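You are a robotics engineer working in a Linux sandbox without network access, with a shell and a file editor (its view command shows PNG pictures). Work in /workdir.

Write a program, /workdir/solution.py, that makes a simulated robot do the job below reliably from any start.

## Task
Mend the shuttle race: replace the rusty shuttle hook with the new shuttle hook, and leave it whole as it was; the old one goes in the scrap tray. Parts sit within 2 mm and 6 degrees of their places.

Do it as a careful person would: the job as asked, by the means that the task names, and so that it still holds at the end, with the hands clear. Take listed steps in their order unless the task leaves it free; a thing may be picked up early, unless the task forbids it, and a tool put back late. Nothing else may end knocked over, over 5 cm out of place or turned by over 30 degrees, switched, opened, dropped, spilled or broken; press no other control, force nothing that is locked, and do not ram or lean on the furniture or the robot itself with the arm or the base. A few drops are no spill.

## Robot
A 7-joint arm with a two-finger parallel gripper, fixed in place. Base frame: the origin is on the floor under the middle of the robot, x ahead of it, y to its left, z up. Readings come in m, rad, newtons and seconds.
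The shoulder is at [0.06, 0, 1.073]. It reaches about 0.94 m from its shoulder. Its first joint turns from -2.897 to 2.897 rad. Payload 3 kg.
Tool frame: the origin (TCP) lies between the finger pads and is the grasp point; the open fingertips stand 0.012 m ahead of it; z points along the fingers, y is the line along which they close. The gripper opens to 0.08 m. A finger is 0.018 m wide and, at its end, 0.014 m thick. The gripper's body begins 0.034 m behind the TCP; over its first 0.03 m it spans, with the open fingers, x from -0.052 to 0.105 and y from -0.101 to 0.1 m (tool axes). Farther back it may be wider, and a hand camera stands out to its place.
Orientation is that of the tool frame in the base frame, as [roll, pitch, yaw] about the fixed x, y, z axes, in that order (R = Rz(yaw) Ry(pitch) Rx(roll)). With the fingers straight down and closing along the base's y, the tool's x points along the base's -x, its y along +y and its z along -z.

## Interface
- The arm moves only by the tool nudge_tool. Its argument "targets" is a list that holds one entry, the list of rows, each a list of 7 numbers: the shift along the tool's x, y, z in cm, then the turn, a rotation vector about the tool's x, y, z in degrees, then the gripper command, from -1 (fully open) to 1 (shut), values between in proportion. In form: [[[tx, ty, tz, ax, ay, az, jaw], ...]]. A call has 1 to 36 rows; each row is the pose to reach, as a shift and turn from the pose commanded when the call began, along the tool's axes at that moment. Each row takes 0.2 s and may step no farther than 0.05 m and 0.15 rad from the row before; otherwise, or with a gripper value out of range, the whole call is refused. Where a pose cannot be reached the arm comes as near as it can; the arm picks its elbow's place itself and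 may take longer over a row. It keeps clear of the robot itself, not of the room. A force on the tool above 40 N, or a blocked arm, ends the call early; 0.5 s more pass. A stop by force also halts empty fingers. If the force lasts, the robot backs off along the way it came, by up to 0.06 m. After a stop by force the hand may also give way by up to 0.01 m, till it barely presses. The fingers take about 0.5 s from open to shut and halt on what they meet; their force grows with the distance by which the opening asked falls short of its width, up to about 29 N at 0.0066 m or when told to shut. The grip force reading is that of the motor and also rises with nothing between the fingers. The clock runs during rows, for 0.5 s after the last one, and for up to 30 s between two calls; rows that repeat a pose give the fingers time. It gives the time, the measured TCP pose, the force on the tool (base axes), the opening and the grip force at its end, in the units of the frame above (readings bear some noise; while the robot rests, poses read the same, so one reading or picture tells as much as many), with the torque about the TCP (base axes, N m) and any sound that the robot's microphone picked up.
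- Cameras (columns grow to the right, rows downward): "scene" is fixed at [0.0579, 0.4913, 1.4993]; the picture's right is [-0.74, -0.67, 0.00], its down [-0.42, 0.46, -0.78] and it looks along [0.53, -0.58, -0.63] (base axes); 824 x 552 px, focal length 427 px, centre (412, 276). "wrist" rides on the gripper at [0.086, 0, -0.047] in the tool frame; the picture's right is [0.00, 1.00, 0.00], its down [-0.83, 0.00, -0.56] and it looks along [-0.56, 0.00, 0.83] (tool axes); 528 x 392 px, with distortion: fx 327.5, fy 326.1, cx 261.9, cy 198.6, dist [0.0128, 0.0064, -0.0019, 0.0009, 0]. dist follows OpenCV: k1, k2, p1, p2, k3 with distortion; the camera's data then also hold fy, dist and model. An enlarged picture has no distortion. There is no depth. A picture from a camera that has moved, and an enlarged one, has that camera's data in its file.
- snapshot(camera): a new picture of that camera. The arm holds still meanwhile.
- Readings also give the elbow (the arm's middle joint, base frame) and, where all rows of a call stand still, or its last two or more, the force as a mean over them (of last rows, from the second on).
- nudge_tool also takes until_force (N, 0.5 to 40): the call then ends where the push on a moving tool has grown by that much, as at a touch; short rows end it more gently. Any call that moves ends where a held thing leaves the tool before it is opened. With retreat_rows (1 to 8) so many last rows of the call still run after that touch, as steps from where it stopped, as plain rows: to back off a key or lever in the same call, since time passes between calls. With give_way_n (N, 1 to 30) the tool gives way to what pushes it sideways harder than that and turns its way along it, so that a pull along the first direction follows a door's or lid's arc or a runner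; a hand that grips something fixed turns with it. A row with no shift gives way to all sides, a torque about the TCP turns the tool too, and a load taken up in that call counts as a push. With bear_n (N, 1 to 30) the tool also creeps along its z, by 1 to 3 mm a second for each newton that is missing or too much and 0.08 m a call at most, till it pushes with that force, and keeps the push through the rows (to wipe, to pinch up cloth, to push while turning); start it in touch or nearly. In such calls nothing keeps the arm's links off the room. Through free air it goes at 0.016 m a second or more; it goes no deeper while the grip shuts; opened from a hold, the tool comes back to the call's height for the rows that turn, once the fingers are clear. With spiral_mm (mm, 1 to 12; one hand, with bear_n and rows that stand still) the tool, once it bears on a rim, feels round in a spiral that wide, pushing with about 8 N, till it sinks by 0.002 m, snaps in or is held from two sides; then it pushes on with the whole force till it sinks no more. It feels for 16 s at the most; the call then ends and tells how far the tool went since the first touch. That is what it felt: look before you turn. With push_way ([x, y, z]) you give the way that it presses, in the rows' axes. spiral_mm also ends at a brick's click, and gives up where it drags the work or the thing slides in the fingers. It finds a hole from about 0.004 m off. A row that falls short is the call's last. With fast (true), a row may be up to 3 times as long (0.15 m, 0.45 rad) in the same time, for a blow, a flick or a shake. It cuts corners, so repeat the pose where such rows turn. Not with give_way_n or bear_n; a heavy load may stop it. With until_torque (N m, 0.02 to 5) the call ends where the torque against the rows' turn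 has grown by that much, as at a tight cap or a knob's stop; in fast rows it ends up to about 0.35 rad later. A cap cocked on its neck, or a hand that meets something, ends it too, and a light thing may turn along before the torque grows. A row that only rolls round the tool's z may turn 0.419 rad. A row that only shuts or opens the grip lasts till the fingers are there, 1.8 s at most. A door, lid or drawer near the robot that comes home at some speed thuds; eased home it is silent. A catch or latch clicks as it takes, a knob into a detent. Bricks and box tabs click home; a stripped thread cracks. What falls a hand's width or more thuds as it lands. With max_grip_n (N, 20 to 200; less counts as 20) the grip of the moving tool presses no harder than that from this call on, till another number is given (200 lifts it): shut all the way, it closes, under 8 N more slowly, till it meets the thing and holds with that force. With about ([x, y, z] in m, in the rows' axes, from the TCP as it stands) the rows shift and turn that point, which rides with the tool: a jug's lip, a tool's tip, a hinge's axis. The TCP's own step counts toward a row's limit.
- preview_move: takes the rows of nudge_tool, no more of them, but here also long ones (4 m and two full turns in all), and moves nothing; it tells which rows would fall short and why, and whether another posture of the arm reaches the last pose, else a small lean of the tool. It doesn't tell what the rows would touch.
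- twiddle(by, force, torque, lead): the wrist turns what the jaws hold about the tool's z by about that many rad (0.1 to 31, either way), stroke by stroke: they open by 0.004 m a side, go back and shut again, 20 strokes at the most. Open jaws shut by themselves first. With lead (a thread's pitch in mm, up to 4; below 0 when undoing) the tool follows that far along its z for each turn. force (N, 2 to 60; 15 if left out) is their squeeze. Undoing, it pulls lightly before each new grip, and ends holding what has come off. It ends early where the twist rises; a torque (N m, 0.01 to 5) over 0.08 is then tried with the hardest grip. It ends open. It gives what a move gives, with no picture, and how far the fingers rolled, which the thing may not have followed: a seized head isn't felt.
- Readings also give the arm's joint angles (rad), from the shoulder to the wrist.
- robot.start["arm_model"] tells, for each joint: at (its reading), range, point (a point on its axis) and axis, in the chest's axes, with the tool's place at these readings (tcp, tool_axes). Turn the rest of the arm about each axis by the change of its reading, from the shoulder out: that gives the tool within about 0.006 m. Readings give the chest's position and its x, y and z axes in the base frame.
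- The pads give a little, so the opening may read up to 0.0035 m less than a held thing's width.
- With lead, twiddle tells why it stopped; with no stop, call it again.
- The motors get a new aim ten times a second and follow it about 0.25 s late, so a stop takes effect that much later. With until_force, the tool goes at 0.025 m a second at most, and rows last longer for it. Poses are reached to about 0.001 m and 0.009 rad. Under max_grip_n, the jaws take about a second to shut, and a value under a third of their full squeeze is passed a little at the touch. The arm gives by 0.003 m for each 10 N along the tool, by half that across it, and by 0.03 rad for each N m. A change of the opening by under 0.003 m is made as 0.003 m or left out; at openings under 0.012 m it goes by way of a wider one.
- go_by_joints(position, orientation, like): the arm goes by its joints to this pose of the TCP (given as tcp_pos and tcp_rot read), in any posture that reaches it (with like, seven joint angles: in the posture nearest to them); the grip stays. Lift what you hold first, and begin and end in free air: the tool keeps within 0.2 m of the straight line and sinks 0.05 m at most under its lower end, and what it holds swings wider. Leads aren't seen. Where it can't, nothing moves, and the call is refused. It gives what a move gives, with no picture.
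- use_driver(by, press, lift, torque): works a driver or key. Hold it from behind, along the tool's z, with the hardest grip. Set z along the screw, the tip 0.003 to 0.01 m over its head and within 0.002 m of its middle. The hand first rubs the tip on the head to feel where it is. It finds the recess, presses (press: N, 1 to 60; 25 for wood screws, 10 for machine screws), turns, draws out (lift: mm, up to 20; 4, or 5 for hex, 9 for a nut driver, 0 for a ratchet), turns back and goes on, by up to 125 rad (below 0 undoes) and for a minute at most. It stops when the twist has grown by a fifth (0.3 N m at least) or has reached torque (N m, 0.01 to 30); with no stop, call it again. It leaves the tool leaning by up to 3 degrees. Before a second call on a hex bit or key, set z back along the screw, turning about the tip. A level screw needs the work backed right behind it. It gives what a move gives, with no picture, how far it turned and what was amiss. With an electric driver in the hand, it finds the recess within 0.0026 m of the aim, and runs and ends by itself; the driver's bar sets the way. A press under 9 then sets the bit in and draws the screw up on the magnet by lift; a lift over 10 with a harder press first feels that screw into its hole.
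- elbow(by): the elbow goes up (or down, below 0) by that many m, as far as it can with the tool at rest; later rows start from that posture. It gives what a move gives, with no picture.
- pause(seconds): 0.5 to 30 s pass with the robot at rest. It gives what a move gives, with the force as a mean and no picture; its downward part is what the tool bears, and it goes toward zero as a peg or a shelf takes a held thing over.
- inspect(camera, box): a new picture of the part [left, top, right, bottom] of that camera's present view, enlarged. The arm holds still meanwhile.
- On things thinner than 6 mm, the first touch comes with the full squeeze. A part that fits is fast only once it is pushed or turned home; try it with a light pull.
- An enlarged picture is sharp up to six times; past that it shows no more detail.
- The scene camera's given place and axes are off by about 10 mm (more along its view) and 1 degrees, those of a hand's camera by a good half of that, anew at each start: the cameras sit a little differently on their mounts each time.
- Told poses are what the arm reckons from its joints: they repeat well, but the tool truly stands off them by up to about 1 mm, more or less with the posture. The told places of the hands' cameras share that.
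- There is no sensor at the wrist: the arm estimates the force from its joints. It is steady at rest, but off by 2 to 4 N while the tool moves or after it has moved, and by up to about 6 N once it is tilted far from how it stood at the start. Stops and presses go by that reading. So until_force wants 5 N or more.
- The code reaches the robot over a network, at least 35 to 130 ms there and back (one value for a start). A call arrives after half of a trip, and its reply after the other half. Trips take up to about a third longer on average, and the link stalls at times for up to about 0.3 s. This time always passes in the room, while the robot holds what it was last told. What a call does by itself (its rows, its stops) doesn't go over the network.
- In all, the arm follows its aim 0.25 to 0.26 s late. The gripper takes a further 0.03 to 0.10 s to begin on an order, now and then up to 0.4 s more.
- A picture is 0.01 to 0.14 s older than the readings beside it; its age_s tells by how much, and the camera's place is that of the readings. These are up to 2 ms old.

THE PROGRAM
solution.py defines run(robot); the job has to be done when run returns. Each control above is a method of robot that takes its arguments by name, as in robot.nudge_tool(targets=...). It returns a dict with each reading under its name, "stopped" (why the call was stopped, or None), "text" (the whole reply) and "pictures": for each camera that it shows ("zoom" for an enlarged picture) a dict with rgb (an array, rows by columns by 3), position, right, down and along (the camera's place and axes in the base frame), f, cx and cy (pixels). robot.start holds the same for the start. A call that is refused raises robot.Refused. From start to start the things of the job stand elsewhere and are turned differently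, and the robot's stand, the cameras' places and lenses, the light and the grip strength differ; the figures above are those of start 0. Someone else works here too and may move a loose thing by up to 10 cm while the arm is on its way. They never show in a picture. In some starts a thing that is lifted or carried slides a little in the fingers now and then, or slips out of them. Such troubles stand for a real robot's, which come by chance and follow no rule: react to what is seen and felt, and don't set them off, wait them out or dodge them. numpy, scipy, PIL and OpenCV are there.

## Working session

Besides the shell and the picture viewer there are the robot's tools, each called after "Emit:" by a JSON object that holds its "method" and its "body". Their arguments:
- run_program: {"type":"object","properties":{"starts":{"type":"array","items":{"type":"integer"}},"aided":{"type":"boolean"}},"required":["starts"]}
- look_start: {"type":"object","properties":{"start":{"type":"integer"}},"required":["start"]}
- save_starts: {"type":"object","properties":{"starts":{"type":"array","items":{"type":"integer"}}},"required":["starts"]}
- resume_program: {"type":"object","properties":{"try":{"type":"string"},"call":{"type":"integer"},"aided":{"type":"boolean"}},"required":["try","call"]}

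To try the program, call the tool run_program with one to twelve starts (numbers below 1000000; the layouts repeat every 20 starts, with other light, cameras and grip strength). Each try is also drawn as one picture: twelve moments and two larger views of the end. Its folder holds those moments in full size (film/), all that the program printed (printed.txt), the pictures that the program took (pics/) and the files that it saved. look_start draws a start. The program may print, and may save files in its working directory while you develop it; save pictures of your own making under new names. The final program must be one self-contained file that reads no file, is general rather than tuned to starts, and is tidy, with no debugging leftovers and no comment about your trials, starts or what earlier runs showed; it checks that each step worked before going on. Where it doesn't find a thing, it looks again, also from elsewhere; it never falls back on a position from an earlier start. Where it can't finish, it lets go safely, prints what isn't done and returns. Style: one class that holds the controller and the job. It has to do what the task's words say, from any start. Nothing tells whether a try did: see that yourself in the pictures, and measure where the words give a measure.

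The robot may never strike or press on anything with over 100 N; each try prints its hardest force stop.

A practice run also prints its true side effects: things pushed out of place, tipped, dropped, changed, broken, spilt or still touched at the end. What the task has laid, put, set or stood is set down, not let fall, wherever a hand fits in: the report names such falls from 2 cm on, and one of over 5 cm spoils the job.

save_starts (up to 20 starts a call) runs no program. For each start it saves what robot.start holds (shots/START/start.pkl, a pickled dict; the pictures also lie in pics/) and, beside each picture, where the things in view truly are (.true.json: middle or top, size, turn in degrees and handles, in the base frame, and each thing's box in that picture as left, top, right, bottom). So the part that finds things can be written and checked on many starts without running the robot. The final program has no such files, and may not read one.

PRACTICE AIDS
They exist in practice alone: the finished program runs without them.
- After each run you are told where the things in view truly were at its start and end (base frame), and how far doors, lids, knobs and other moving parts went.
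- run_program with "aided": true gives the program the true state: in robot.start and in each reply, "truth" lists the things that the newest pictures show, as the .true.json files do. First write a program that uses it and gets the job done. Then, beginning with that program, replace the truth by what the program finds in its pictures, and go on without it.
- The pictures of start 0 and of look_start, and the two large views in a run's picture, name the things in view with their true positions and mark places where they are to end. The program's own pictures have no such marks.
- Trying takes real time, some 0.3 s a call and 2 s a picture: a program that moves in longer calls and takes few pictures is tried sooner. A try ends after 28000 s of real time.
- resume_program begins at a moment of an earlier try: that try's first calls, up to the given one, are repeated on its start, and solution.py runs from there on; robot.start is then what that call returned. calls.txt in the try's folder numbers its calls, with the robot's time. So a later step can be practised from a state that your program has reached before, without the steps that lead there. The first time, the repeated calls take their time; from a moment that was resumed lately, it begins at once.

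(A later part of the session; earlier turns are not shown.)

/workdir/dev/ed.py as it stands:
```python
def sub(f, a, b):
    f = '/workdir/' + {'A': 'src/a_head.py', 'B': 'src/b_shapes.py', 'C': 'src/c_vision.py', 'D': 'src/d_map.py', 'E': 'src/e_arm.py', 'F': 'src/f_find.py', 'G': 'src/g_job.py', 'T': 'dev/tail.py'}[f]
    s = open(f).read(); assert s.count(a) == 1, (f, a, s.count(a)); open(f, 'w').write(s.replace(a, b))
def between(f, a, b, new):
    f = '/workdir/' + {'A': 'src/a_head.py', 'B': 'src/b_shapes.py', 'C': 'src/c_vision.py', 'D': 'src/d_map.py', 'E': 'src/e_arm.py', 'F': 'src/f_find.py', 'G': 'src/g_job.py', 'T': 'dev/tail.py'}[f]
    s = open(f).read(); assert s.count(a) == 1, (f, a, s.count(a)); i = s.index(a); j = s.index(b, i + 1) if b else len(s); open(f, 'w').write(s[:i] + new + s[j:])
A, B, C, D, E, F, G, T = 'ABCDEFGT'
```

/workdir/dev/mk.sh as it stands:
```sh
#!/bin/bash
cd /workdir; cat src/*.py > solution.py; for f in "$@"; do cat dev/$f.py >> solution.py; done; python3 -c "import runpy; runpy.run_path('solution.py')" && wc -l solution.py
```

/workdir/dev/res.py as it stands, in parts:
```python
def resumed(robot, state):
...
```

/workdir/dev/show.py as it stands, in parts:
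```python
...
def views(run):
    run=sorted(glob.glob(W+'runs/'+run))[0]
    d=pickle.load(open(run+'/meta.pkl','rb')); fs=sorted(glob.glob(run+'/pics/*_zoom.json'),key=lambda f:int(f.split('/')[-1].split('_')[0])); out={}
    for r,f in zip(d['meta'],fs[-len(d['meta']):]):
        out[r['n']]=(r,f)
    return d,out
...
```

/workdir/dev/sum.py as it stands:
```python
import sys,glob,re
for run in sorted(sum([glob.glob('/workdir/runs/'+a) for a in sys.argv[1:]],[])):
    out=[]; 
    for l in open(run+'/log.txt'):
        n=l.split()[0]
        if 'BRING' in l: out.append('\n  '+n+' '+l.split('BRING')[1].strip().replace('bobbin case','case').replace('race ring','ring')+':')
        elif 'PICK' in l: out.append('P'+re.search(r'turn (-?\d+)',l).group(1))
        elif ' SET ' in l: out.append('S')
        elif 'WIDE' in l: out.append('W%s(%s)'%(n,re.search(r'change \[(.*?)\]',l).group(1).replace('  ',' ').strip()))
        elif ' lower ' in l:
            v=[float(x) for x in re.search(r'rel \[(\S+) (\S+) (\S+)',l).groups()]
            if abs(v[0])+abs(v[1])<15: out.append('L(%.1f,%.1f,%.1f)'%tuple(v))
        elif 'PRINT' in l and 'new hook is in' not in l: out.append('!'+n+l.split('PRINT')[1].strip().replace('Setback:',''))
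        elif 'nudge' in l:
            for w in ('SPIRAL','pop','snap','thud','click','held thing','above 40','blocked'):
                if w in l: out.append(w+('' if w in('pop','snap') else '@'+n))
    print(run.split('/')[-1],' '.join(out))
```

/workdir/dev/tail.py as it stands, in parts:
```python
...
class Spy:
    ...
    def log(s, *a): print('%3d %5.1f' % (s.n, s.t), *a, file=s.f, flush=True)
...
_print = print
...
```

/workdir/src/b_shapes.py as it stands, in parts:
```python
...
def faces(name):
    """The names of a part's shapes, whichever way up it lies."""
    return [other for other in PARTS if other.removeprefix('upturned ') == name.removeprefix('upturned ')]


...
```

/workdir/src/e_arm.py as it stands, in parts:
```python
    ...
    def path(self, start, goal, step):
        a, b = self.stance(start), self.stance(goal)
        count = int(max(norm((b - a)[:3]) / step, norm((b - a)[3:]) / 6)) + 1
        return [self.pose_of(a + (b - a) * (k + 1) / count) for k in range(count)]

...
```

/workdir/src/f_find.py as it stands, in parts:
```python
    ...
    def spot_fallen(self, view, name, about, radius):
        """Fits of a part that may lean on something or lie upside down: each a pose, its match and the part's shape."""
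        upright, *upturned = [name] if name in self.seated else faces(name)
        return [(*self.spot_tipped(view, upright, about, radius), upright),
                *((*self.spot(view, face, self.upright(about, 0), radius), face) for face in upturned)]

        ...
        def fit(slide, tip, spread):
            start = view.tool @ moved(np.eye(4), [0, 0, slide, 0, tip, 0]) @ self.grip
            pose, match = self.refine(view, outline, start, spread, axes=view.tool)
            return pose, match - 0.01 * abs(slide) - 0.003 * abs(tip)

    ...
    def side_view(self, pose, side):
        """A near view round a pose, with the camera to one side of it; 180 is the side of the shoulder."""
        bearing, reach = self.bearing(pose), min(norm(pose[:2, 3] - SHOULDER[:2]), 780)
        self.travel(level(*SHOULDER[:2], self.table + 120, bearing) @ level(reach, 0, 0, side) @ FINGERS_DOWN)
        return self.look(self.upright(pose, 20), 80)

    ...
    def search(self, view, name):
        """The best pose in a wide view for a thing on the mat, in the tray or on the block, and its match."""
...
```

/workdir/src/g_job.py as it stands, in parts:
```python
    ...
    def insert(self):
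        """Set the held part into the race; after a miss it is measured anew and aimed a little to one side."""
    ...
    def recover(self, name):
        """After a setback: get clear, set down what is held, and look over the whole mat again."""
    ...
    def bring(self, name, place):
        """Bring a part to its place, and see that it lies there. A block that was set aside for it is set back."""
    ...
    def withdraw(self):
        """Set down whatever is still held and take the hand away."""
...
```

```bash
cd /workdir; python3 dev/sum.py '061*'; cat runs/060_start5014/printed.txt; cat runs/060_start5012/printed.txt; dev/mk.sh; awk 'length>120 {print FILENAME": "FNR": "$0}' src/*.py
```

```text
061_start5014 
  23 case mat: P-12 pop S 
  44 bobbin mat: P-18 S 
  65 ring mat: P-30 pop S 
  85 rusty hook tray: P-20 W96(-0.12 -0.01 -0.03) S 
  104 new hook race: P-20 L(0.3,-0.4,0.4) 
  122 ring race: P-30 L(0.2,0.3,1.3) snap 
  149 bobbin race: P-18 L(0.3,0.3,0.1) 
  168 case race: P-12 L(0.5,0.5,1.2) snap
061_start5016 
  27 case mat: P-12 pop S 
  46 bobbin mat: P-18 S 
  65 ring mat: P-30 pop S 
  83 rusty hook tray: P-0 W95(-0.21 -0.06 0.17) S 
  103 new hook race: P50 L(0.3,-0.7,0.5) 
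  120 ring race: P-30 L(0.5,-0.3,1.1) snap 
  143 bobbin race: P-18 L(0.5,-0.1,-0.1) 
  162 case race: P-12 !169 the fingers missed the bobbin case. P12 L(0.4,-0.1,0.9) snap
061_start5018 
  23 case mat: P-12 pop S 
  41 bobbin mat: P18 S 
  62 ring mat: P30 pop S 
  81 rusty hook tray: P-0 W92(-0.14 -0.01 0.08) S 
  100 new hook race: P0 L(0.7,-1.0,0.2) 
  122 ring race: P30 L(-0.1,0.5,1.1) snap 
  151 bobbin race: P18 L(0.5,0.6,0.0) 
  169 case race: P-12 L(0.5,0.4,1.0) snap
061_start5019 
  23 case mat: P-12 pop S 
  42 bobbin mat: P-18 S 
  60 ring mat: P-30 pop S 
  80 rusty hook tray: P-0 W91(-0.15 0.  -0.02) S 
  99 new hook race: P10 L(0.1,-0.6,-0.3) 
  121 ring race: P-30 L(0.2,0.1,1.3) snap 
  145 bobbin race: P-18 L(0.2,0.2,-0.2) 
  164 case race: P-12 L(0.3,0.7,0.7) snap
061_start5021 
  23 case mat: P-12 pop S 
  42 bobbin mat: P-18 S 
  61 ring mat: P-30 pop S 
  80 rusty hook tray: P-0 W93(0.16 -0.06 -0.15) S 
  101 new hook race: P-0 L(-0.5,-0.7,-0.1) 
  125 ring race: P-30 L(0.2,0.3,1.3) snap 
  152 bobbin race: P-18 L(0.2,0.5,-0.1) 
  170 case race: P-12 L(-0.3,0.6,0.7) snap
Setback: the fingers missed the bobbin case.
Setback: the fingers met something over the bobbin case.
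Setback: the hand met something on its way.
Setback: the hand met something on its way.
Setback: the hand met something on its way.
The new hook is in, the race is whole again and the rusty hook lies in the scrap tray.
Setback: the bobbin case slipped out of the fingers.
Setback: the bobbin case is not where it was.
Setback: the bobbin case is not where it was.
Setback: the bobbin case is not where it was.
Setback: the bobbin case is not where it was.
Setback: the bobbin case is not where it was.
Setback: the bobbin case is not where it was.
Setback: the bobbin case is not where it was.
Setback: the bobbin case is not where it was.
Setback: the bobbin case is not where it was.
Setback: the bobbin case is not where it was.
Setback: the bobbin case is not where it was.
Stopped: the bobbin case is not where it was. Not done: bobbin case to the mat, bobbin to the mat, race ring to the mat, rusty hook to the tray, new hook to the race, race ring to the race, bobbin to the race, bobbin case to the race
1350 solution.py
src/f_find.py: 341:             fits += [(*self.search(views[index], face), face) for face in (faces(name) if index >= patience else [name])]
src/f_find.py: 344:                 fits += [(pose, match - 0.05, face) for pose, match, face in self.spot_fallen(near, name, self.lost, 70)]
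```

```bash
cd /workdir; grep -n -i -E 'stopped|force on' runs/060_start5014/calls.txt | cut -c1-220 | head -30; wc -l runs/060_start5014/calls.txt; sed -n 1,3p runs/060_start5014/calls.txt | cut -c1-400; ls runs/060_start5014
```

```text
248 runs/060_start5014/calls.txt
1 1.1 s nudge_tool
2 4.9 s nudge_tool
3 6.3 s nudge_tool
calls.txt
film
film.png
pics
printed.txt
solution.py
```

```bash
cd /workdir; awk '{printf "%s:%s:%s ", $1,$2,substr($4,1,4)}' runs/060_start5014/calls.txt | fold -w 200; echo; ls runs/060_start5014/pics | grep png | tr '\n' ' '; cat dev/mont.py
```

```text
1:1.1:nudg 2:4.9:nudg 3:6.3:nudg 4:6.4:insp 5:7.9:nudg 6:8.7:nudg 7:8.8:insp 8:9.8:nudg 9:9.9:insp 10:11.1:nudg 11:11.2:insp 12:12.6:nudg 13:12.7:insp 14:14.3:nudg 15:14.4:insp 16:25.1:nudg 17:25.2:in
sp 18:26.6:nudg 19:26.7:insp 20:27.7:nudg 21:27.8:insp 22:28.8:nudg 23:28.9:insp 24:30.7:nudg 25:30.8:insp 26:33.0:nudg 27:34.0:nudg 28:35.6:nudg 29:37.2:nudg 30:37.3:insp 31:39.1:nudg 32:40.3:nudg 33
:41.9:nudg 34:42.6:nudg 35:46.9:nudg 36:47.0:insp 37:48.0:nudg 38:50.0:nudg 39:51.4:nudg 40:52.6:nudg 41:54.6:nudg 42:55.4:nudg 43:55.5:insp 44:57.4:nudg 45:58.4:nudg 46:59.6:nudg 47:59.7:insp 48:61.1
:nudg 49:62.1:nudg 50:63.7:nudg 51:65.3:nudg 52:65.4:insp 53:67.3:nudg 54:68.5:nudg 55:69.5:nudg 56:70.9:nudg 57:71.0:insp 58:72.0:nudg 59:74.0:nudg 60:75.4:nudg 61:76.6:nudg 62:78.6:nudg 63:79.5:nudg
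 64:79.6:insp 65:81.5:nudg 66:81.6:insp 67:83.2:nudg 68:84.2:nudg 69:85.6:nudg 70:87.2:nudg 71:87.3:insp 72:89.1:nudg 73:90.5:nudg 74:93.6:nudg 75:93.7:insp 76:94.7:nudg 77:96.7:nudg 78:98.3:nudg 79:9
9.5:nudg 80:101.7:nudg 81:102.5:nudg 82:102.7:insp 83:105.0:nudg 84:105.1:insp 85:107.1:nudg 86:108.1:nudg 87:109.7:nudg 88:111.3:nudg 89:111.4:insp 90:113.2:nudg 91:114.4:nudg 92:116.9:nudg 93:117.0:
insp 94:117.2:insp 95:118.4:nudg 96:120.4:nudg 97:121.8:nudg 98:123.0:nudg 99:125.0:nudg 100:125.8:nudg 101:125.9:insp 102:128.7:nudg 103:128.8:insp 104:130.6:nudg 105:132.2:nudg 106:134.1:nudg 107:13
4.2:insp 108:136.1:nudg 109:138.4:nudg 110:140.6:nudg 111:140.7:insp 112:142.4:nudg 113:142.5:insp 114:143.3:nudg 115:143.4:insp 116:144.2:nudg 117:144.3:insp 118:146.3:nudg 119:147.5:nudg 120:149.1:n
udg 121:150.0:nudg 122:150.1:insp 123:153.1:nudg 124:153.2:insp 125:154.8:nudg 126:156.1:nudg 127:157.6:nudg 128:159.1:nudg 129:159.2:insp 130:161.0:nudg 131:163.4:nudg 132:166.2:nudg 133:167.1:nudg 1
34:167.1:insp 135:168.8:nudg 136:168.9:insp 137:169.8:nudg 138:169.8:insp 139:170.7:nudg 140:170.8:insp 141:171.6:nudg 142:173.8:nudg 143:175.0:nudg 144:176.6:nudg 145:177.6:nudg 146:177.6:insp 147:17
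9.2:nudg 148:180.6:nudg 149:182.0:nudg 150:184.2:nudg 151:186.0:nudg 152:187.0:nudg 153:188.6:nudg 154:188.7:insp 155:190.2:nudg 156:191.8:nudg 157:193.6:nudg 158:193.8:insp 159:195.6:nudg 160:198.0:n
udg 161:199.5:nudg 162:199.5:insp 163:200.8:nudg 164:200.9:insp 165:201.7:nudg 166:201.8:insp 167:204.8:nudg 168:206.0:nudg 169:207.6:nudg 170:208.5:nudg 171:208.6:insp 172:210.4:nudg 173:211.4:nudg 1
74:212.5:nudg 175:212.6:insp 176:214.3:nudg 177:215.7:nudg 178:217.1:nudg 179:219.3:nudg 180:220.5:nudg 181:222.5:nudg 182:223.7:nudg 183:226.7:nudg 184:226.8:insp 185:229.4:nudg 186:229.5:insp 187:23
5.8:nudg 188:241.2:nudg 189:243.2:nudg 190:254.2:nudg 191:254.3:insp 192:257.9:nudg 193:259.3:nudg 194:260.9:nudg 195:263.0:nudg 196:264.2:nudg 197:271.0:nudg 198:276.6:nudg 199:278.6:nudg 200:279.4:n
udg 201:279.5:insp 202:282.1:nudg 203:282.4:insp 204:302.3:nudg 205:303.9:nudg 206:307.1:nudg 207:307.2:insp 208:308.7:nudg 209:309.0:insp 210:328.2:nudg 211:329.8:nudg 212:333.2:nudg 213:333.3:insp 2
14:335.4:nudg 215:335.5:insp 216:352.1:nudg 217:353.7:nudg 218:357.3:nudg 219:357.4:insp 220:359.9:nudg 221:360.0:insp 222:377.9:nudg 223:377.9:insp 224:380.7:nudg 225:382.1:nudg 226:383.5:nudg 227:38
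5.1:nudg 228:385.2:insp 229:387.0:nudg 230:389.4:nudg 231:393.6:nudg 232:393.7:insp 233:395.0:nudg 234:395.1:insp 235:398.1:nudg 236:399.3:nudg 237:400.9:nudg 238:402.7:nudg 239:405.1:nudg 240:405.9:n
udg 241:406.0:insp 242:408.1:nudg 243:409.6:nudg 244:410.9:nudg 245:413.1:nudg 246:414.9:nudg 247:416.1:nudg 248:419.0:nudg 
000_scene.png 000_wrist.png 005_zoom.png 008_zoom.png 010_zoom.png 012_zoom.png 015_zoom.png 017_zoom.png 020_zoom.png 022_zoom.png 024_zoom.png 026_zoom.png 029_zoom.png 035_zoom.png 042_zoom.png 051_zoom.png 056_zoom.png 062_zoom.png 068_zoom.png 076_zoom.png 078_zoom.png 084_zoom.png 089_zoom.png 098_zoom.png 100_zoom.png 106_zoom.png 111_zoom.png 112_zoom.png 120_zoom.png 123_zoom.png 127_zoom.png 132_zoom.png 134_zoom.png 137_zoom.png 139_zoom.png 144_zoom.png 147_zoom.png 152_zoom.png 158_zoom.png 160_zoom.png 162_zoom.png 164_zoom.png 171_zoom.png 180_zoom.png 184_zoom.png 189_zoom.png 191_zoom.png 193_zoom.png 199_zoom.png 203_zoom.png 213_zoom.png 216_zoom.png 222_zoom.png 234_zoom.png 236_zoom.png 241_zoom.png 243_zoom.png 248_zoom.png 250_zoom.png 255_zoom.png 257_zoom.png 260_zoom.png 265_zoom.png 269_zoom.png 271_zoom.png 279_zoom.png import sys,glob,cv2,numpy as np
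run,a,b=sys.argv[1],int(sys.argv[2]),int(sys.argv[3])
fs=sorted(glob.glob('/workdir/runs/'+run+'/pics/*zoom.png'))[a:b]
ims=[]
for f in fs:
    im=cv2.resize(cv2.imread(f),(396,294)); cv2.putText(im,f.split('/')[-1][:3],(5,20),0,0.7,(0,255,255),2); ims.append(im)
while len(ims)%4: ims.append(0*ims[0])
cv2.imwrite('/workdir/dev/m.png',np.vstack([np.hstack(ims[i:i+4]) for i in range(0,len(ims),4)]))
```

View /workdir/runs/060_start5014/film.png

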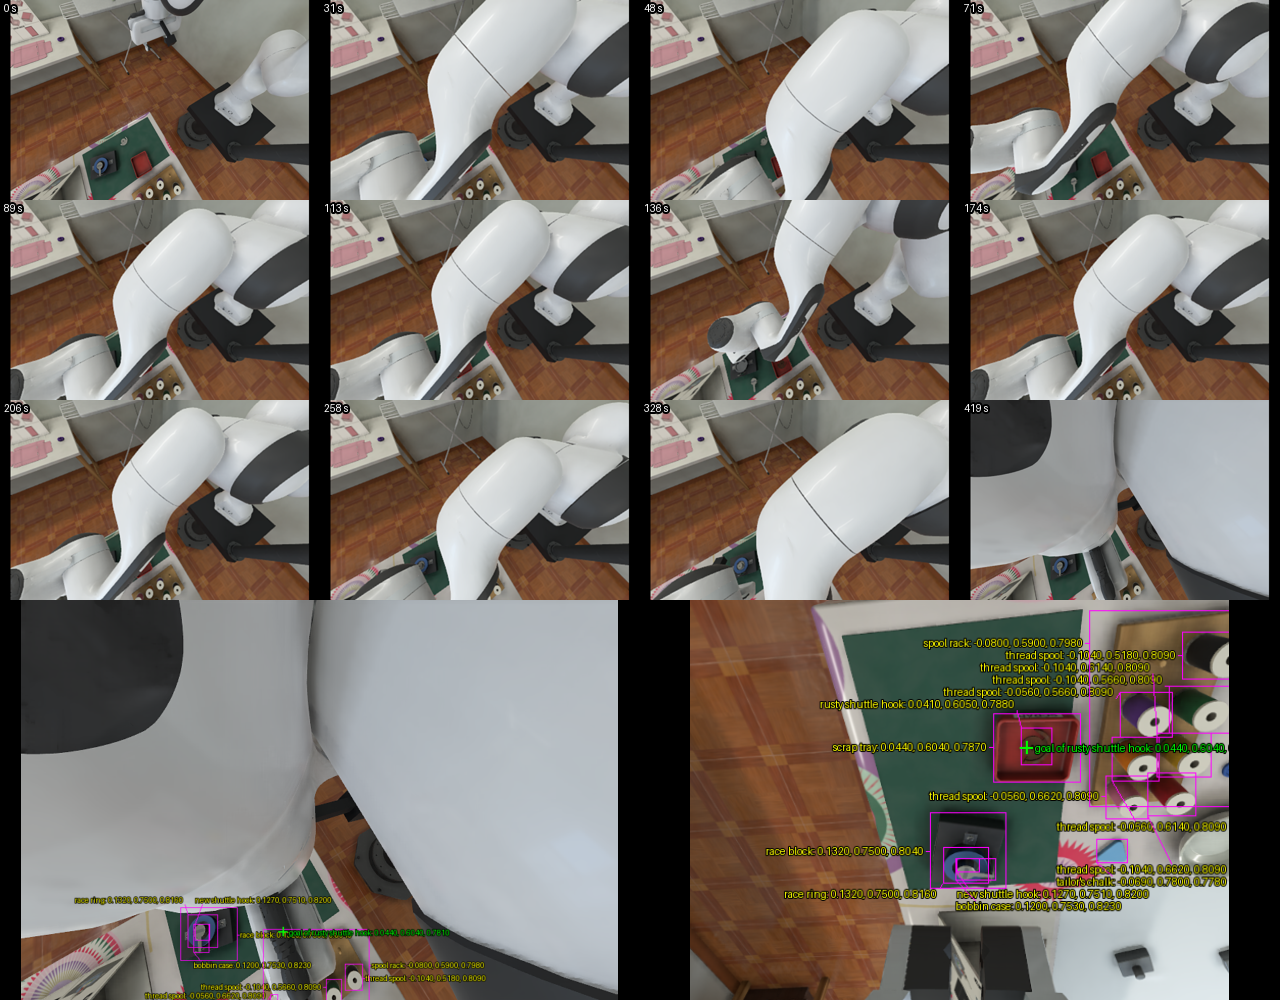

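```bash
cd /workdir; python3 - <<'E'
import sys; sys.path.insert(0,'dev')
from ed import *
sub(F,"""            fits += [(*self.search(views[index], face), face) for face in (faces(name) if index >= patience else [name])]
            if index >= patience:
                near = self.side_view(self.lost, 90 + 90 * (index % 4))
                fits += [(pose, match - 0.05, face) for pose, match, face in self.spot_fallen(near, name, self.lost, 70)]
""","""            fallen = index >= patience
            fits += [(*self.search(views[index], face), face) for face in (faces(name) if fallen else [name])]
            if fallen:
                near = self.side_view(self.lost, 90 + 90 * (index % 4))
                fits += [(fit[0], fit[1] - 0.05, fit[2]) for fit in self.spot_fallen(near, name, self.lost, 70)]
""")
E
ls runs/061_start5014/*.pkl; cat > dev/e18.py <<'E'

def run(robot):
    s = resumed(robot, '061_start5014/state168.pkl')
    try: s.recover('bobbin case'); s.bring('bobbin case', 'race'); s.withdraw()
    except Exception: s.log(traceback.format_exc()); _print(traceback.format_exc()[-400:])
    pickle.dump(dict(meta=s.meta, mat=s.mat, free=s.free, tall=s.tall, lens=s.lens, table=s.table), open('meta.pkl', 'wb'))
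E
dev/mk.sh tail res e18
```

```text
runs/061_start5014/meta.pkl
runs/061_start5014/state104.pkl
runs/061_start5014/state122.pkl
runs/061_start5014/state149.pkl
runs/061_start5014/state168.pkl
runs/061_start5014/state197.pkl
runs/061_start5014/state44.pkl
runs/061_start5014/state65.pkl
runs/061_start5014/state85.pkl
1453 solution.py
```

Emit:
{"method": "resume_program", "body": {"try": "060_start5014", "call": 182, "aided": true}}

```text
start 5014: the program ran to its end; ended at 495 s after 86 calls; force stops 0; side effects: none; picture: runs/066_start5014/film.png
truly, at the start (base frame, m): race block middle [0.132, 0.75, 0.804], turned 76.0 degrees; new shuttle hook middle [0.176, 0.637, 0.784], turned 123.0 degrees; race ring middle [0.132, 0.75, 0.816], turned 76.0 degrees; bobbin case middle [0.12, 0.753, 0.823], turned 76.0 degrees; rusty shuttle hook middle [0.128, 0.751, 0.82], turned 76.0 degrees; race scrap top [0.044, 0.604, 0.781], turned -4.0 degrees
truly, at the end (base frame, m): race block middle [0.132, 0.75, 0.804], turned 76.0 degrees; new shuttle hook middle [0.127, 0.751, 0.82], turned 77.0 degrees; race ring middle [0.132, 0.75, 0.816], turned 76.0 degrees; bobbin case middle [0.12, 0.753, 0.823], turned 76.0 degrees; rusty shuttle hook middle [0.041, 0.605, 0.788], turned 75.0 degrees; race scrap top [0.044, 0.604, 0.781], turned -4.0 degrees; scrap tray middle [0.044, 0.604, 0.787], turned -4.0 degrees; thread spool middle [-0.056, 0.566, 0.809], turned -88.0 degrees; thread spool middle [-0.056, 0.614, 0.809], turned -136.0 degrees; thread spool middle [-0.104, 0.518, 0.809], turned -9.0 degrees; thread spool middle [-0.056, 0.662, 0.809], turned 18.0 degrees; thread spool middle [-0.104, 0.566, 0.809], turned -171.0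 degrees; thread spool middle [-0.104, 0.614, 0.809], turned -127.0 degrees; spool rack middle [-0.08, 0.59, 0.798], turned -90.0 degrees; thread spool middle [-0.104, 0.662, 0.809], turned 135.0 degrees; tailor's chalk middle [-0.069, 0.78, 0.778], turned -70.0 degrees
Setback: the hand met something on its way.
Setback: the fingers met something over the bobbin case.
Setback: the fingers met something over the bobbin case.
```

```bash
cd /workdir; cut -c1-230 runs/066_start5014/log.txt | grep -v '  look' | head -90
```

```text
  0   0.0 RECOVER bobbin case
  1 225.3    nudge 5 [  0.     0.02 -45.     0.    -0.     0.    -1.  ]  -> [ 51.  735.2 908.1] F [0.9, 1.5, -1.3] w 79.9  
  2 228.4    nudge 12 [ 135.45  132.66 -181.24    0.02   -0.01   70.57   -1.  ]  -> [ 116.8  557.9 1089.3] F [1.1, 0.4, -0.2] w 79.9  
  3 228.4  spot 3 block 240 [131.5 749.4 777.3 y75.6 t0.0] m 0.76 rel [-0.4 0.2 0.2 y-0.0 t0.0] TRUE [132.0 750.0 777.0 y76.0 t0]
  4 230.0    nudge 2 [ 40.31 -31.12  -0.65  -0.02  -0.    -0.29  -1.  ]  -> [ 142.9  513.7 1089.3] F [0.8, -0.5, -1.7] w 79.9  
  5 230.0  spot 5 block 240 [131.4 750.0 777.3 y76.0 t0.0] m 0.75 rel [0.2 0.6 0.2 y0.4 t0.0] TRUE [132.0 750.0 777.0 y76.0 t0]
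  5 230.0  spot 3 tray 240 [43.6 601.9 777.3 y-4.8 t0.0] m 0.60  TRUE [44.0 604.0 777.0 y-4.0 t0]
  5 230.0  spot 5 tray 240 [43.6 605.2 777.3 y-4.5 t0.0] m 0.79  TRUE [44.0 604.0 777.0 y-4.0 t0]
  5 230.0  spot 3 bobbin case 240 [58.5 801.3 777.3 y67.8 t0.0] m 0.86  TRUE [58.4 802.4 777.0 y68.0 t0]
  5 230.0  spot 3 bobbin case 40 [77.4 628.8 781.3 y-176.0 t0.0] m 0.43  TRUE [58.4 802.4 777.0 y68.0 t0]
  5 230.0  spot 3 bobbin case 55 [131.4 759.6 801.2 y-150.1 t0.0] m 0.59 rel [9.8 2.7 23.9 y134.3 t0.0] TRUE [58.4 802.4 777.0 y68.0 t0]
  5 230.0  spot 3 bobbin case 10 [129.7 746.2 815.2 y111.2 t0.0] m 0.55 rel [-3.6 0.9 37.9 y35.6 t0.0] TRUE [58.4 802.4 777.0 y68.0 t0]
  5 230.0  spot 3 bobbin case 15 [131.8 735.9 828.3 y-156.6 t0.0] m 0.55 rel [-13.0 -3.6 50.9 y127.8 t0.0] TRUE [58.4 802.4 777.0 y68.0 t0]
  5 230.0  spot 5 bobbin case 240 [58.6 801.8 777.3 y67.5 t0.0] m 0.85  TRUE [58.4 802.4 777.0 y68.0 t0]
  5 230.0  spot 5 bobbin case 40 [11.8 581.1 781.3 y-103.6 t0.0] m 0.45  TRUE [58.4 802.4 777.0 y68.0 t0]
  5 230.0  spot 5 bobbin case 55 [129.8 762.0 801.2 y91.5 t0.0] m 0.62 rel [11.8 4.8 23.9 y15.9 t0.0] TRUE [58.4 802.4 777.0 y68.0 t0]
  5 230.0  spot 5 bobbin case 10 [129.8 746.8 815.2 y89.5 t0.0] m 0.53 rel [-3.0 1.0 37.9 y13.9 t0.0] TRUE [58.4 802.4 777.0 y68.0 t0]
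  5 230.0  spot 5 bobbin case 15 [115.1 751.2 828.3 y-168.7 t0.0] m 0.49 rel [-2.3 16.4 51.0 y115.7 t0.0] TRUE [58.4 802.4 777.0 y68.0 t0]
  5 230.0 BRING bobbin case race
  6 250.3    nudge 15 [-277.75  110.1   227.87   -0.1     0.07  -85.18   -1.  ] feel -> [ 62.3 794.8 866.8] F [2.5, 0.5, 0.2] w 79.9 stopped in row 15: the force on the tool changed by as much as was ask 
  6 250.3 PRINT Setback: the hand met something on its way.
  6 250.3 RECOVER bobbin case
  7 251.9    nudge 5 [ -0.13   0.16 -45.     0.     0.    -0.    -1.  ]  -> [ 61.8 794.8 912.8] F [2.2, 1.2, -2.5] w 79.9  
  8 265.6    nudge 14 [  79.01  263.51 -176.41    0.2     0.07   83.46   -1.  ] feel -> [  82.8  520.2 1088.5] F [1.8, -0.1, -1.5] w 79.9  
  9 265.6  spot 9 block 240 [131.9 749.9 777.3 y75.9 t0.0] m 0.78 rel [0.6 -0.2 -0.0 y0.3 t0.0] TRUE [132.0 750.0 777.0 y76.0 t0]
 10 267.6    nudge 4 [-90.37 -30.14  -0.26  -0.26   0.08  -0.21  -1.  ]  -> [ 122.2  607.2 1089.5] F [0.1, -0.3, 0.9] w 79.9  
 11 267.6  spot 11 block 240 [131.8 750.0 777.3 y75.7 t0.0] m 0.75 rel [0.6 -0.1 0.0 y0.1 t0.0] TRUE [132.0 750.0 777.0 y76.0 t0]
 11 267.6  spot 9 tray 240 [44.3 605.0 777.3 y-4.7 t0.0] m 0.83  TRUE [44.0 604.0 777.0 y-4.0 t0]
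 11 267.6  spot 11 tray 240 [43.9 604.9 777.3 y-4.6 t0.0] m 0.83  TRUE [44.0 604.0 777.0 y-4.0 t0]
 11 267.6  spot 9 bobbin case 240 [58.8 801.6 777.3 y66.6 t0.0] m 0.84  TRUE [58.4 802.4 777.0 y68.0 t0]
 11 267.6  spot 9 bobbin case 40 [78.4 628.8 781.3 y-176.4 t0.0] m 0.45  TRUE [58.4 802.4 777.0 y68.0 t0]
 11 267.6  spot 9 bobbin case 55 [132.7 762.1 801.2 y82.9 t0.0] m 0.60 rel [12.0 2.2 24.0 y7.0 t0.0] TRUE [58.4 802.4 777.0 y68.0 t0]
 11 267.6  spot 9 bobbin case 10 [129.4 747.2 815.2 y118.6 t0.0] m 0.55 rel [-3.2 1.8 38.0 y42.7 t0.0] TRUE [58.4 802.4 777.0 y68.0 t0]
 11 267.6  spot 9 bobbin case 15 [130.5 735.1 828.3 y-136.0 t0.0] m 0.48 rel [-14.6 -2.2 51.0 y148.0 t0.0] TRUE [58.4 802.4 777.0 y68.0 t0]
 11 267.6  spot 9 upturned bobbin case 240 [58.6 799.8 777.3 y-126.0 t0.0] m 0.70  TRUE [58.4 802.4 777.0 y68.0 t0]
 11 267.6  spot 9 upturned bobbin case 40 [78.0 628.8 781.3 y3.9 t0.0] m 0.50  TRUE [58.4 802.4 777.0 y68.0 t0]
 11 267.6  spot 9 upturned bobbin case 55 [133.9 761.3 801.2 y-6.9 t0.0] m 0.61 rel [11.5 0.9 23.9 y-82.8 t0.0] TRUE [58.4 802.4 777.0 y68.0 t0]
 11 267.6  spot 9 upturned bobbin case 10 [132.5 746.6 815.2 y0.9 t0.0] m 0.53 rel [-3.1 -1.4 37.9 y-75.0 t0.0] TRUE [58.4 802.4 777.0 y68.0 t0]
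 11 267.6  spot 9 upturned bobbin case 15 [130.9 731.7 828.3 y84.8 t0.0] m 0.49 rel [-17.9 -3.5 51.0 y8.9 t0.0] TRUE [58.4 802.4 777.0 y68.0 t0]
 12 276.5    nudge 14 [-120.12   84.24  191.69   -0.22    0.16   83.31   -1.  ]  -> [ 50.2 735.4 897.8] F [1.8, -0.3, -1.2] w 79.9  
 13 276.5  tipped 13 bobbin case 70 [58.5 803.3 776.6 y67.4 t0.6] m 0.78 TRUE [58.4 802.4 777.0 y68.0 t0]
 13 276.5  spot 13 upturned bobbin case 70 [57.1 802.2 777.2 y-117.7 t0.0] m 0.43  TRUE [58.4 802.4 777.0 y68.0 t0]
 13 276.5  spot 11 bobbin case 240 [58.8 802.1 777.3 y67.9 t0.0] m 0.85  TRUE [58.4 802.4 777.0 y68.0 t0]
 13 276.5  spot 11 bobbin case 40 [14.5 633.5 781.3 y163.5 t0.0] m 0.40  TRUE [58.4 802.4 777.0 y68.0 t0]
 13 276.5  spot 11 bobbin case 55 [131.0 758.1 801.2 y67.2 t0.0] m 0.59 rel [7.8 2.9 24.0 y-8.7 t0.0] TRUE [58.4 802.4 777.0 y68.0 t0]
 13 276.5  spot 11 bobbin case 10 [131.8 750.5 815.2 y62.5 t0.0] m 0.55 rel [0.5 0.2 38.0 y-13.5 t0.0] TRUE [58.4 802.4 777.0 y68.0 t0]
 13 276.5  spot 11 bobbin case 15 [129.0 737.1 828.3 y55.0 t0.0] m 0.53 rel [-13.1 -0.3 51.0 y-20.9 t0.0] TRUE [58.4 802.4 777.0 y68.0 t0]
 13 276.5  spot 11 upturned bobbin case 240 [58.8 800.9 777.3 y-117.1 t0.0] m 0.67  TRUE [58.4 802.4 777.0 y68.0 t0]
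 13 276.5  spot 11 upturned bobbin case 40 [76.6 629.2 781.3 y-110.5 t0.0] m 0.41  TRUE [58.4 802.4 777.0 y68.0 t0]
 13 276.5  spot 11 upturned bobbin case 55 [130.7 758.1 801.2 y152.7 t0.0] m 0.66 rel [7.7 3.2 24.0 y76.8 t0.0] TRUE [58.4 802.4 777.0 y68.0 t0]
 13 276.5  spot 11 upturned bobbin case 10 [129.6 748.9 815.2 y-118.2 t0.0] m 0.59 rel [-1.5 2.0 38.0 y165.9 t0.0] TRUE [58.4 802.4 777.0 y68.0 t0]
 13 276.5  spot 11 upturned bobbin case 15 [129.8 740.0 828.2 y-27.6 t0.0] m 0.55 rel [-10.1 -0.4 51.0 y-103.5 t0.0] TRUE [58.4 802.4 777.0 y68.0 t0]
 14 302.7    nudge 15 [ -1.44  -0.09   0.58   0.27  -0.52 -89.74  -1.  ]  -> [ 51.7 734.8 897.5] F [1.1, 0.8, -0.5] w 79.9  
 15 302.7  tipped 15 bobbin case 70 [58.7 802.4 776.9 y67.8 t0.7] m 0.85 TRUE [58.4 802.4 777.0 y68.0 t0]
 15 302.7  spot 15 upturned bobbin case 70 [58.4 800.2 777.2 y-124.3 t0.0] m 0.54  TRUE [58.4 802.4 777.0 y68.0 t0]
 16 322.8    nudge 2 [ 25.23 -22.1    0.06  -0.     0.    -0.    -1.  ]  -> [ 73.7 709.7 896.9] F [0.8, 0.4, 1.2] w 79.9  
 17 326.4    nudge 14 [ -0.13  -0.55  34.59  -0.11  -0.02 -79.    -1.  ]  -> [ 74.6 709.8 862.6] F [1.8, -0.3, -0.5] w 79.9  
 18 330.7    nudge 4 [-30.99 -88.16   0.49  -0.09   0.11   0.01  -1.  ] feel -> [ 59.9 801.9 861.7] F [1.8, -0.8, -0.1] w 79.9  
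 19 330.7  spot 19 bobbin case 20 [58.8 802.4 777.0 y68.1 t0.0] m 0.77  TRUE [58.4 802.4 777.0 y68.0 t0]
 20 336.0    nudge 16 [ -0.42  -0.21  -1.35   4.81   4.53 -94.22  -1.  ] feel -> [ 59.  802.6 862.7] F [0.6, 1.2, -1.1] w 79.9  
 21 336.0  spot 21 bobbin case 20 [59.4 802.5 776.9 y67.8 t0.0] m 0.72  TRUE [58.4 802.4 777.0 y68.0 t0]
 21 336.0 PICK bobbin case [59.4 802.5 795.9 y84.0 t6.0] turn 106 room 2.2 reach 22.0
 22 339.7    nudge 2 [0. 0. 0. 0. 0. 0. 0.]  -> [ 59.  802.7 863. ] F [1.0, 1.3, -1.2] w 40.3  
 23 341.1    nudge 4 [-5.37  1.25 50.87 -0.1   0.21  0.07  0.  ]  -> [ 60.3 802.6 812.6] F [1.7, 1.3, -0.4] w 40.3  
 24 342.8    nudge 5 [-2.06 -0.16 16.63  0.08 -0.19  0.07  0.  ] feel -> [ 59.3 802.5 802.8] F [1.3, 1.6, 2.1] w 40.3 stopped in row 5: the force on the tool changed by as much as was aske 
 24 342.8 PRINT Setback: the fingers met something over the bobbin case.
 24 342.8 RECOVER bobbin case
 25 344.8    nudge 7 [  6.61  -0.1  -59.82  -0.    -0.     0.     0.  ]  -> [ 60.1 803.1 862.1] F [1.9, -0.5, -0.7] w 40.3  
 26 346.0    nudge 2 [ 0.  0.  0.  0.  0.  0. -1.]  -> [ 60.1 803.1 862.1] F [1.9, -0.5, -0.6] w 79.9  
 27 358.0    nudge 10 [-271.07   84.06  -28.18    0.     -0.      0.     -1.  ] feel -> [115.1 522.7 862.9] F [0.8, 1.3, 1.3] w 79.9  
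 28 363.4    nudge 24 [  19.43   -0.35 -180.02   -6.06   -2.28  143.47   -1.  ]  -> [ 114.2  524.3 1043.5] F [1.0, 0.1, -2.8] w 79.9  
 29 365.4    nudge 6 [  0.23   0.65 -45.75  -0.33   0.97  36.07  -1.  ]  -> [ 113.6  522.4 1089.4] F [0.3, 1.0, -0.6] w 79.9  
 30 366.4    nudge 2 [54.92  0.1  -0.11  0.09  0.29  0.1  -1.  ]  -> [ 107.7  467.4 1089.2] F [1.0, -0.3, -2.0] w 79.9  
 31 366.4  spot 31 block 240 [131.4 750.0 777.3 y75.7 t0.0] m 0.71 rel [-0.1 0.5 0.0 y-0.2 t0.0] TRUE [132.0 750.0 777.0 y76.0 t0]
 32 369.1    nudge 7 [-175.36  -60.3    -0.63   -0.09   -0.26   -0.17   -1.  ]  -> [ 186.5  636.3 1088.6] F [1.6, -0.4, -1.2] w 79.9  
 33 369.1  spot 33 block 240 [131.9 750.1 777.3 y75.6 t0.0] m 0.76 rel [0.2 0.1 0.1 y-0.3 t0.0] TRUE [132.0 750.0 777.0 y76.0 t0]
 33 369.1  spot 31 tray 240 [44.2 605.3 777.3 y-4.4 t0.0] m 0.76  TRUE [44.0 604.0 777.0 y-4.0 t0]
 33 369.1  spot 33 tray 240 [43.7 604.9 777.2 y-4.6 t0.0] m 0.82  TRUE [44.0 604.0 777.0 y-4.0 t0]
 33 369.1  spot 31 bobbin case 240 [58.6 801.0 777.3 y65.4 t0.0] m 0.77  TRUE [58.4 802.4 777.0 y68.0 t0]
 33 369.1  spot 31 bobbin case 40 [14.5 631.2 781.3 y160.2 t0.0] m 0.42  TRUE [58.4 802.4 777.0 y68.0 t0]
 33 369.1  spot 31 bobbin case 55 [131.1 763.3 801.2 y126.5 t0.0] m 0.54 rel [12.6 4.0 23.9 y50.9 t0.0] TRUE [58.4 802.4 777.0 y68.0 t0]
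 33 369.1  spot 31 bobbin case 10 [129.1 746.3 815.2 y127.3 t0.0] m 0.53 rel [-4.3 1.8 37.9 y51.7 t0.0] TRUE [58.4 802.4 777.0 y68.0 t0]
 33 369.1  spot 31 bobbin case 15 [112.7 746.5 828.3 y-168.7 t0.0] m 0.56 rel [-8.2 17.6 50.9 y115.7 t0.0] TRUE [58.4 802.4 777.0 y68.0 t0]
 33 369.1  spot 33 bobbin case 240 [59.1 801.9 777.3 y66.7 t0.0] m 0.82  TRUE [58.4 802.4 777.0 y68.0 t0]
 33 369.1  spot 33 bobbin case 40 [14.7 633.0 781.3 y-82.8 t0.0] m 0.39  TRUE [58.4 802.4 777.0 y68.0 t0]
 33 369.1  spot 33 bobbin case 55 [129.1 757.3 801.2 y87.8 t0.0] m 0.53 rel [6.3 4.4 23.9 y12.2 t0.0] TRUE [58.4 802.4 777.0 y68.0 t0]
 33 369.1  spot 33 bobbin case 10 [131.9 751.0 815.2 y81.1 t0.0] m 0.50 rel [0.9 0.2 37.9 y5.6 t0.0] TRUE [58.4 802.4 777.0 y68.0 t0]
 33 369.1  spot 33 bobbin case 15 [133.6 742.3 828.2 y94.2 t0.0] m 0.49 rel [-7.2 -3.6 50.9 y18.6 t0.0] TRUE [58.4 802.4 777.0 y68.0 t0]
 34 386.9    nudge 16 [-152.89  141.7   226.03   -0.08    0.01   95.8    -1.  ] feel -> [ 59.7 802.2 863.6] F [0.2, 0.0, -1.1] w 79.9  
 35 386.9  spot 35 bobbin case 20 [58.7 802.9 777.1 y67.6 t0.0] m 0.73  TRUE [58.4 802.4 777.0 y68.0 t0]
```

```bash
cd /workdir; cut -c1-230 runs/066_start5014/log.txt | grep -v '  look' | grep -v -E 'spot .* (40|55|10|15|240) \[' | sed -n '48,120p'; cat dev/vt.py; ls runs/066_start5014/pics | grep png | tr '\n' ' '
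```

```text
 42 407.6    nudge 7 [  6.7   -0.1  -61.84  -0.    -0.    -0.     0.  ]  -> [ 60.5 801.9 864. ] F [0.3, -0.6, -1.8] w 39.9  
 43 408.8    nudge 2 [ 0.  0.  0.  0.  0.  0. -1.]  -> [ 60.5 801.8 864. ] F [0.3, -0.5, -1.7] w 79.9  
 44 419.7    nudge 9 [-253.28   31.24  -27.47   -0.     -0.     -0.     -1.  ] feel -> [ 66.1 545.3 864. ] F [1.3, 0.4, -1.5] w 79.9  
 45 425.1    nudge 24 [  19.12    0.42 -173.35   -5.95   -2.17  139.39   -1.  ]  -> [  66.6  546.2 1038.7] F [-1.1, 0.5, -1.8] w 79.9  
 46 427.1    nudge 7 [ -0.02  -0.07 -50.58  -0.22   1.2   40.65  -1.  ]  -> [  66.7  545.4 1089.3] F [-0.3, 0.5, -0.3] w 79.9  
 47 428.1    nudge 2 [48.3  20.7  -0.27 -0.32  0.23 -0.31 -1.  ]  -> [  41.6  498.8 1089.1] F [1.5, -0.1, 0.0] w 79.9  
 49 430.4    nudge 6 [-150.55  -10.54   -0.05   -0.01   -0.1     0.29   -1.  ]  -> [  65.8  648.7 1088.7] F [0.3, 1.3, -2.1] w 79.9  
 51 447.1    nudge 14 [-152.28   17.87  225.55    0.28   -0.19  -82.56   -1.  ] feel -> [ 63.3 801.2 863.1] F [0.4, 0.6, -3.3] w 79.9  
 52 447.1  spot 52 bobbin case 20 [62.0 801.3 776.9 y65.7 t0.0] m 0.81  TRUE [61.2 801.0 777.0 y66.0 t0]
 52 447.1 PICK bobbin case [62.0 801.3 795.9 y-12.3 t0.0] turn 12 room -10.1 reach 3.0
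 53 450.3    nudge 2 [0. 0. 0. 0. 0. 0. 0.]  -> [ 63.  801.1 862.9] F [0.3, 0.5, -3.2] w 39.9  
 54 451.8    nudge 4 [-0.    0.23 50.99 -0.21  0.3  -1.21  0.  ]  -> [ 63.3 801.8 812.7] F [2.1, -0.2, -0.7] w 39.9  
 55 453.4    nudge 5 [-0.47  0.78 16.79  0.02 -0.21  0.33  0.  ] feel -> [ 62.3 800.8 795.4] F [0.7, -0.1, -1.7] w 39.9  
 56 455.2    nudge 2 [0. 0. 0. 0. 0. 0. 1.]  -> [ 62.6 800.7 795.3] F [0.8, -0.1, -1.8] w 24.1  
 57 455.2  hold 57  bobbin case grip [-0.45 -0.06 17.58] change [-0.04 -0.06 -0.73] [-0.    0.03 -0.27] m 0.76 [61.9 800.8 777.6 y66.0 t0.0] TRUE [61.2 801.0 777.0 y66.0 t0]
 58 457.1    nudge 6 [-0.01  0.01 -8.5   0.    0.    0.    1.  ]  -> [ 63.  800.3 803.9] F [-0.1, -0.7, -1.3] w 23.8  
 59 459.5    nudge 9 [ -0.11  -0.03 -52.57   0.     0.     0.     1.  ]  -> [ 62.3 800.6 856.2] F [-0.2, 0.9, -2.1] w 23.8  
 60 460.3    nudge 1 [-0.   -0.   -0.28 -0.    0.   -0.    1.  ] feel -> [ 62.3 800.5 856. ] F [-0.2, 0.9, -2.1] w 23.8  
 61 464.3    nudge 5 [78.93 33.99 -1.1  -0.09  0.03 -9.86  1.  ] feel -> [132.2 749.7 857.6] F [0.9, 0.6, -1.4] w 23.8  
 62 464.3  hold 62  bobbin case grip [-0.57 -0.05 17.69] change [-0.12  0.01  0.1 ] [-0.    0.18  0.15] m 0.79 [131.4 749.9 839.7 y75.6 t0.3] TRUE [130.9 750.0 840.0 y76.0 t0]
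 62 464.3  spot 62 block 20 [132.6 749.8 777.2 y75.7 t0.0] m 0.80 rel [-0.4 -1.7 -0.1 y-0.1 t0.0] TRUE [132.0 750.0 777.0 y76.0 t0]
 63 465.7    nudge 2 [ 0.68 -0.27  8.47  0.08 -0.23 -0.09  1.  ] feel -> [132.4 750.4 848.6] F [1.4, -0.3, -1.0] w 23.8  
 64 465.7  hold 64  bobbin case grip [-0.45 -0.04 17.62] change [ 0.12  0.01 -0.06] [-0.    0.04  0.21] m 0.78 [131.5 750.6 830.7 y75.4 t0.3] TRUE [130.9 750.0 831.0 y76.0 t0]
 65 466.6    nudge 1 [0.35 0.31 0.   0.   0.   0.   1.  ]  -> [133.1 749.8 848.8] F [1.1, -0.1, -1.1] w 23.8  
 66 466.6  hold 66  bobbin case grip [-0.4  -0.05 17.61] change [ 0.04 -0.   -0.02] [-0.    0.08  0.18] m 0.79 [132.4 749.8 831.1 y75.2 t0.4] TRUE [131.9 750.0 831.0 y76.0 t0]
 67 467.6    nudge 1 [-0.33 -0.22 -0.    0.    0.    0.    1.  ]  -> [132.6 750.1 848.7] F [1.3, -0.1, -1.2] w 23.8  
 68 467.6  hold 68  bobbin case grip [-0.42 -0.05 17.62] change [-0.02 -0.    0.01] [-0.   -0.   -0.14] m 0.78 [132.1 750.1 831.1 y75.3 t0.4] TRUE [131.9 750.0 831.0 y76.0 t0]
 69 470.7    nudge 12 [ 0.   -0.04 16.91  0.    0.    0.    1.  ] feel -> [132.9 750.5 834. ] F [2.5, -2.2, 2.1] w 23.8  
 69 470.7  lower bobbin case True rel [0.7 0.7 1.1 y-0.4 t0.3]
 70 471.6    nudge 2 [-0.   0.  -2.5  0.   0.   0.   1. ]  -> [132.8 750.2 834.7] F [1.4, 0.0, -2.1] w 23.8  
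 71 472.4    nudge 1 [ 0.7   0.52 -1.7   0.06 -0.26 -0.35  1.  ] feel -> [133.7 749.7 836.4] F [1.2, -0.1, -1.7] w 23.8  
 72 472.4  hold 72  bobbin case grip [-0.37 -0.05 17.58] change [ 0.05  0.   -0.03] [-0.   -0.01 -0.16] m 0.73 [132.9 749.7 818.8 y76.0 t0.2] TRUE [132.9 749.0 819.0 y76.0 t0]
 73 474.0    nudge 4 [0.03 0.01 4.5  0.   0.   0.   1.  ] feel -> [133.6 750.1 833.7] F [1.1, -1.1, 2.8] w 23.8  
 73 474.0  lower bobbin case True rel [0.5 -0.1 0.8 y0.3 t0.2]
 74 475.6    nudge 2 [0. 0. 0. 0. 0. 0. 0.]  -> [133.5 750.  833.8] F [1.1, 0.1, -1.3] w 39.9  
 75 477.2    nudge 5 [ -0.36  -0.07 -45.    -0.     0.     0.     0.  ]  -> [133.6 750.1 877. ] F [1.7, 1.2, -1.0] w 39.9  
 76 479.0    nudge 1 [-1.54 29.77 -0.04 -0.    0.    0.    0.  ] feel -> [130.6 719.6 877.3] F [1.5, 0.8, -0.7] w 39.9  
 77 480.6    nudge 5 [ 0.31 -0.83 -1.98 -0.1   0.5  24.2   0.  ]  -> [131.6 721.  878.7] F [2.6, 0.3, 0.8] w 39.9  
 78 481.4    nudge 1 [-11.56 -26.36  -0.6    0.1    0.12   0.02   0.  ]  -> [132.8 750.1 879.1] F [2.6, 0.7, -0.8] w 39.9  
 79 481.4  spot 79 block 20 [132.1 749.3 777.2 y75.7 t0.0] m 0.75 rel [-0.6 0.4 -0.0 y0.0 t0.0] TRUE [132.0 750.0 777.0 y76.0 t0]
 79 481.4  spot 79 bobbin case 20 [131.8 749.8 815.6 y75.9 t0.0] m 0.81 rel [0.4 0.4 38.4 y0.2 t0.0] TRUE [131.9 750.0 816.0 y76.0 t0]
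 80 483.7    nudge 2 [0.  0.  0.  0.  0.  0.  0.8]  -> [132.1 750.  879.8] F [2.7, 0.8, -0.6] w 7.6  
 81 485.1    nudge 4 [ 0.12  0.05 31.14  0.03 -0.29 -0.    0.8 ]  -> [132.8 749.1 848. ] F [0.1, -0.1, -1.6] w 7.6  
 82 486.4    nudge 4 [ 0.02 -0.    5.    0.    0.    0.    0.8 ] feel -> [132.5 749.6 844.1] F [1.0, -1.5, 0.2] w 7.6  
 83 488.7    nudge 8 [0.  0.  0.  0.  0.  0.  0.8]  -> [132.2 749.8 842.4] F [0.5, -2.8, 29.8] w 7.9  snap
 84 490.4    nudge 6 [ -0.27  -0.41 -30.     0.     0.     0.     0.8 ]  -> [132.5 746.6 853.9] F [0.5, 0.3, -2.0] w 7.6  
 85 491.6    nudge 3 [ -0.09  -0.04 -23.54  -0.     0.    -0.     0.8 ]  -> [132.  746.7 877.6] F [-1.1, 1.4, -2.0] w 7.6  
 86 494.6    nudge 12 [  82.87  213.62 -212.52    0.06    0.26   69.65    0.8 ]  -> [ 112.1  518.8 1089. ] F [0.5, -0.4, -1.2] w 7.6  
import pickle,glob,sys,os,time
W='/workdir/'
def source(parts=None):
    return ''.join(open(f).read() for f in sorted(glob.glob(W+'src/*.py')))
exec(source())
from PIL import Image
np.set_printoptions(precision=2,suppress=True,linewidth=170)
def load(f):
    d=pickle.load(open(sorted(glob.glob(W+'runs/'+f))[0],'rb')); v=ShuttleRace.view_of(d['pic'],d['w']*1000); v.truth=d['truth']; v.rgb=d['pic']['rgb']; v.name=f; return v
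def new():
    s=ShuttleRace.__new__(ShuttleRace); s.lens=inv(MOUNT); return s
def tpose(v,n,z=None):
    t=v.truth[n]; c=np.array(t['centre'])*1000; T=level(c[0],c[1],t['foot_top_z'][0]*1000 if z is None else z,t['yaw'])
    return T@level(0,-4.2 if 'hook' in n else -12.3 if 'case' in n else 0,0)
def draw(s,v,items,k=1.0,text=''):
    im=cv2.resize(v.rgb,None,fx=k,fy=k,interpolation=cv2.INTER_CUBIC)
    for pose,o in items:
        sh=s.unhidden(v,pose,o)
        for (u,w),b in zip(s.pixels(v,s.to_camera(v,pose),o),sh):
            cv2.circle(im,(int(((u+.5)*k-.5)*16),int(((w+.5)*k-.5)*16)),12,(255,0,0) if b else (255,255,0),-1,cv2.LINE_AA,4)
    cv2.putText(im,text,(4,14),0,0.45,(255,255,0),1); return im
def grid(ims,cols,f='dev/a.png',w=None):
    H=max(i.shape[0] for i in ims); Wd=max(i.shape[1] for i in ims); out=[]
    for i in ims:
        c=np.zeros((H,Wd,3),np.uint8); c[:i.shape[0],:i.shape[1]]=i; out.append(c)
    while len(out)%cols: out.append(np.zeros_like(out[0]))
    im=Image.fromarray(np.vstack([np.hstack(out[i:i+cols]) for i in range(0,len(out),cols)]))
    if w: im=im.resize((w,im.height*w//im.width),Image.LANCZOS)
    im.save(W+f)
def xyz(T): return np.array([*T[:3,3],yaw_of(T)])
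215_zoom.png 218_zoom.png 224_zoom.png 226_zoom.png 228_zoom.png 231_zoom.png 236_zoom.png 238_zoom.png 250_zoom.png 252_zoom.png 255_zoom.png 258_zoom.png 269_zoom.png 272_zoom.png 274_zoom.png 280_zoom.png 285_zoom.png 287_zoom.png 289_zoom.png 291_zoom.png 295_zoom.png 303_zoom.png 
```

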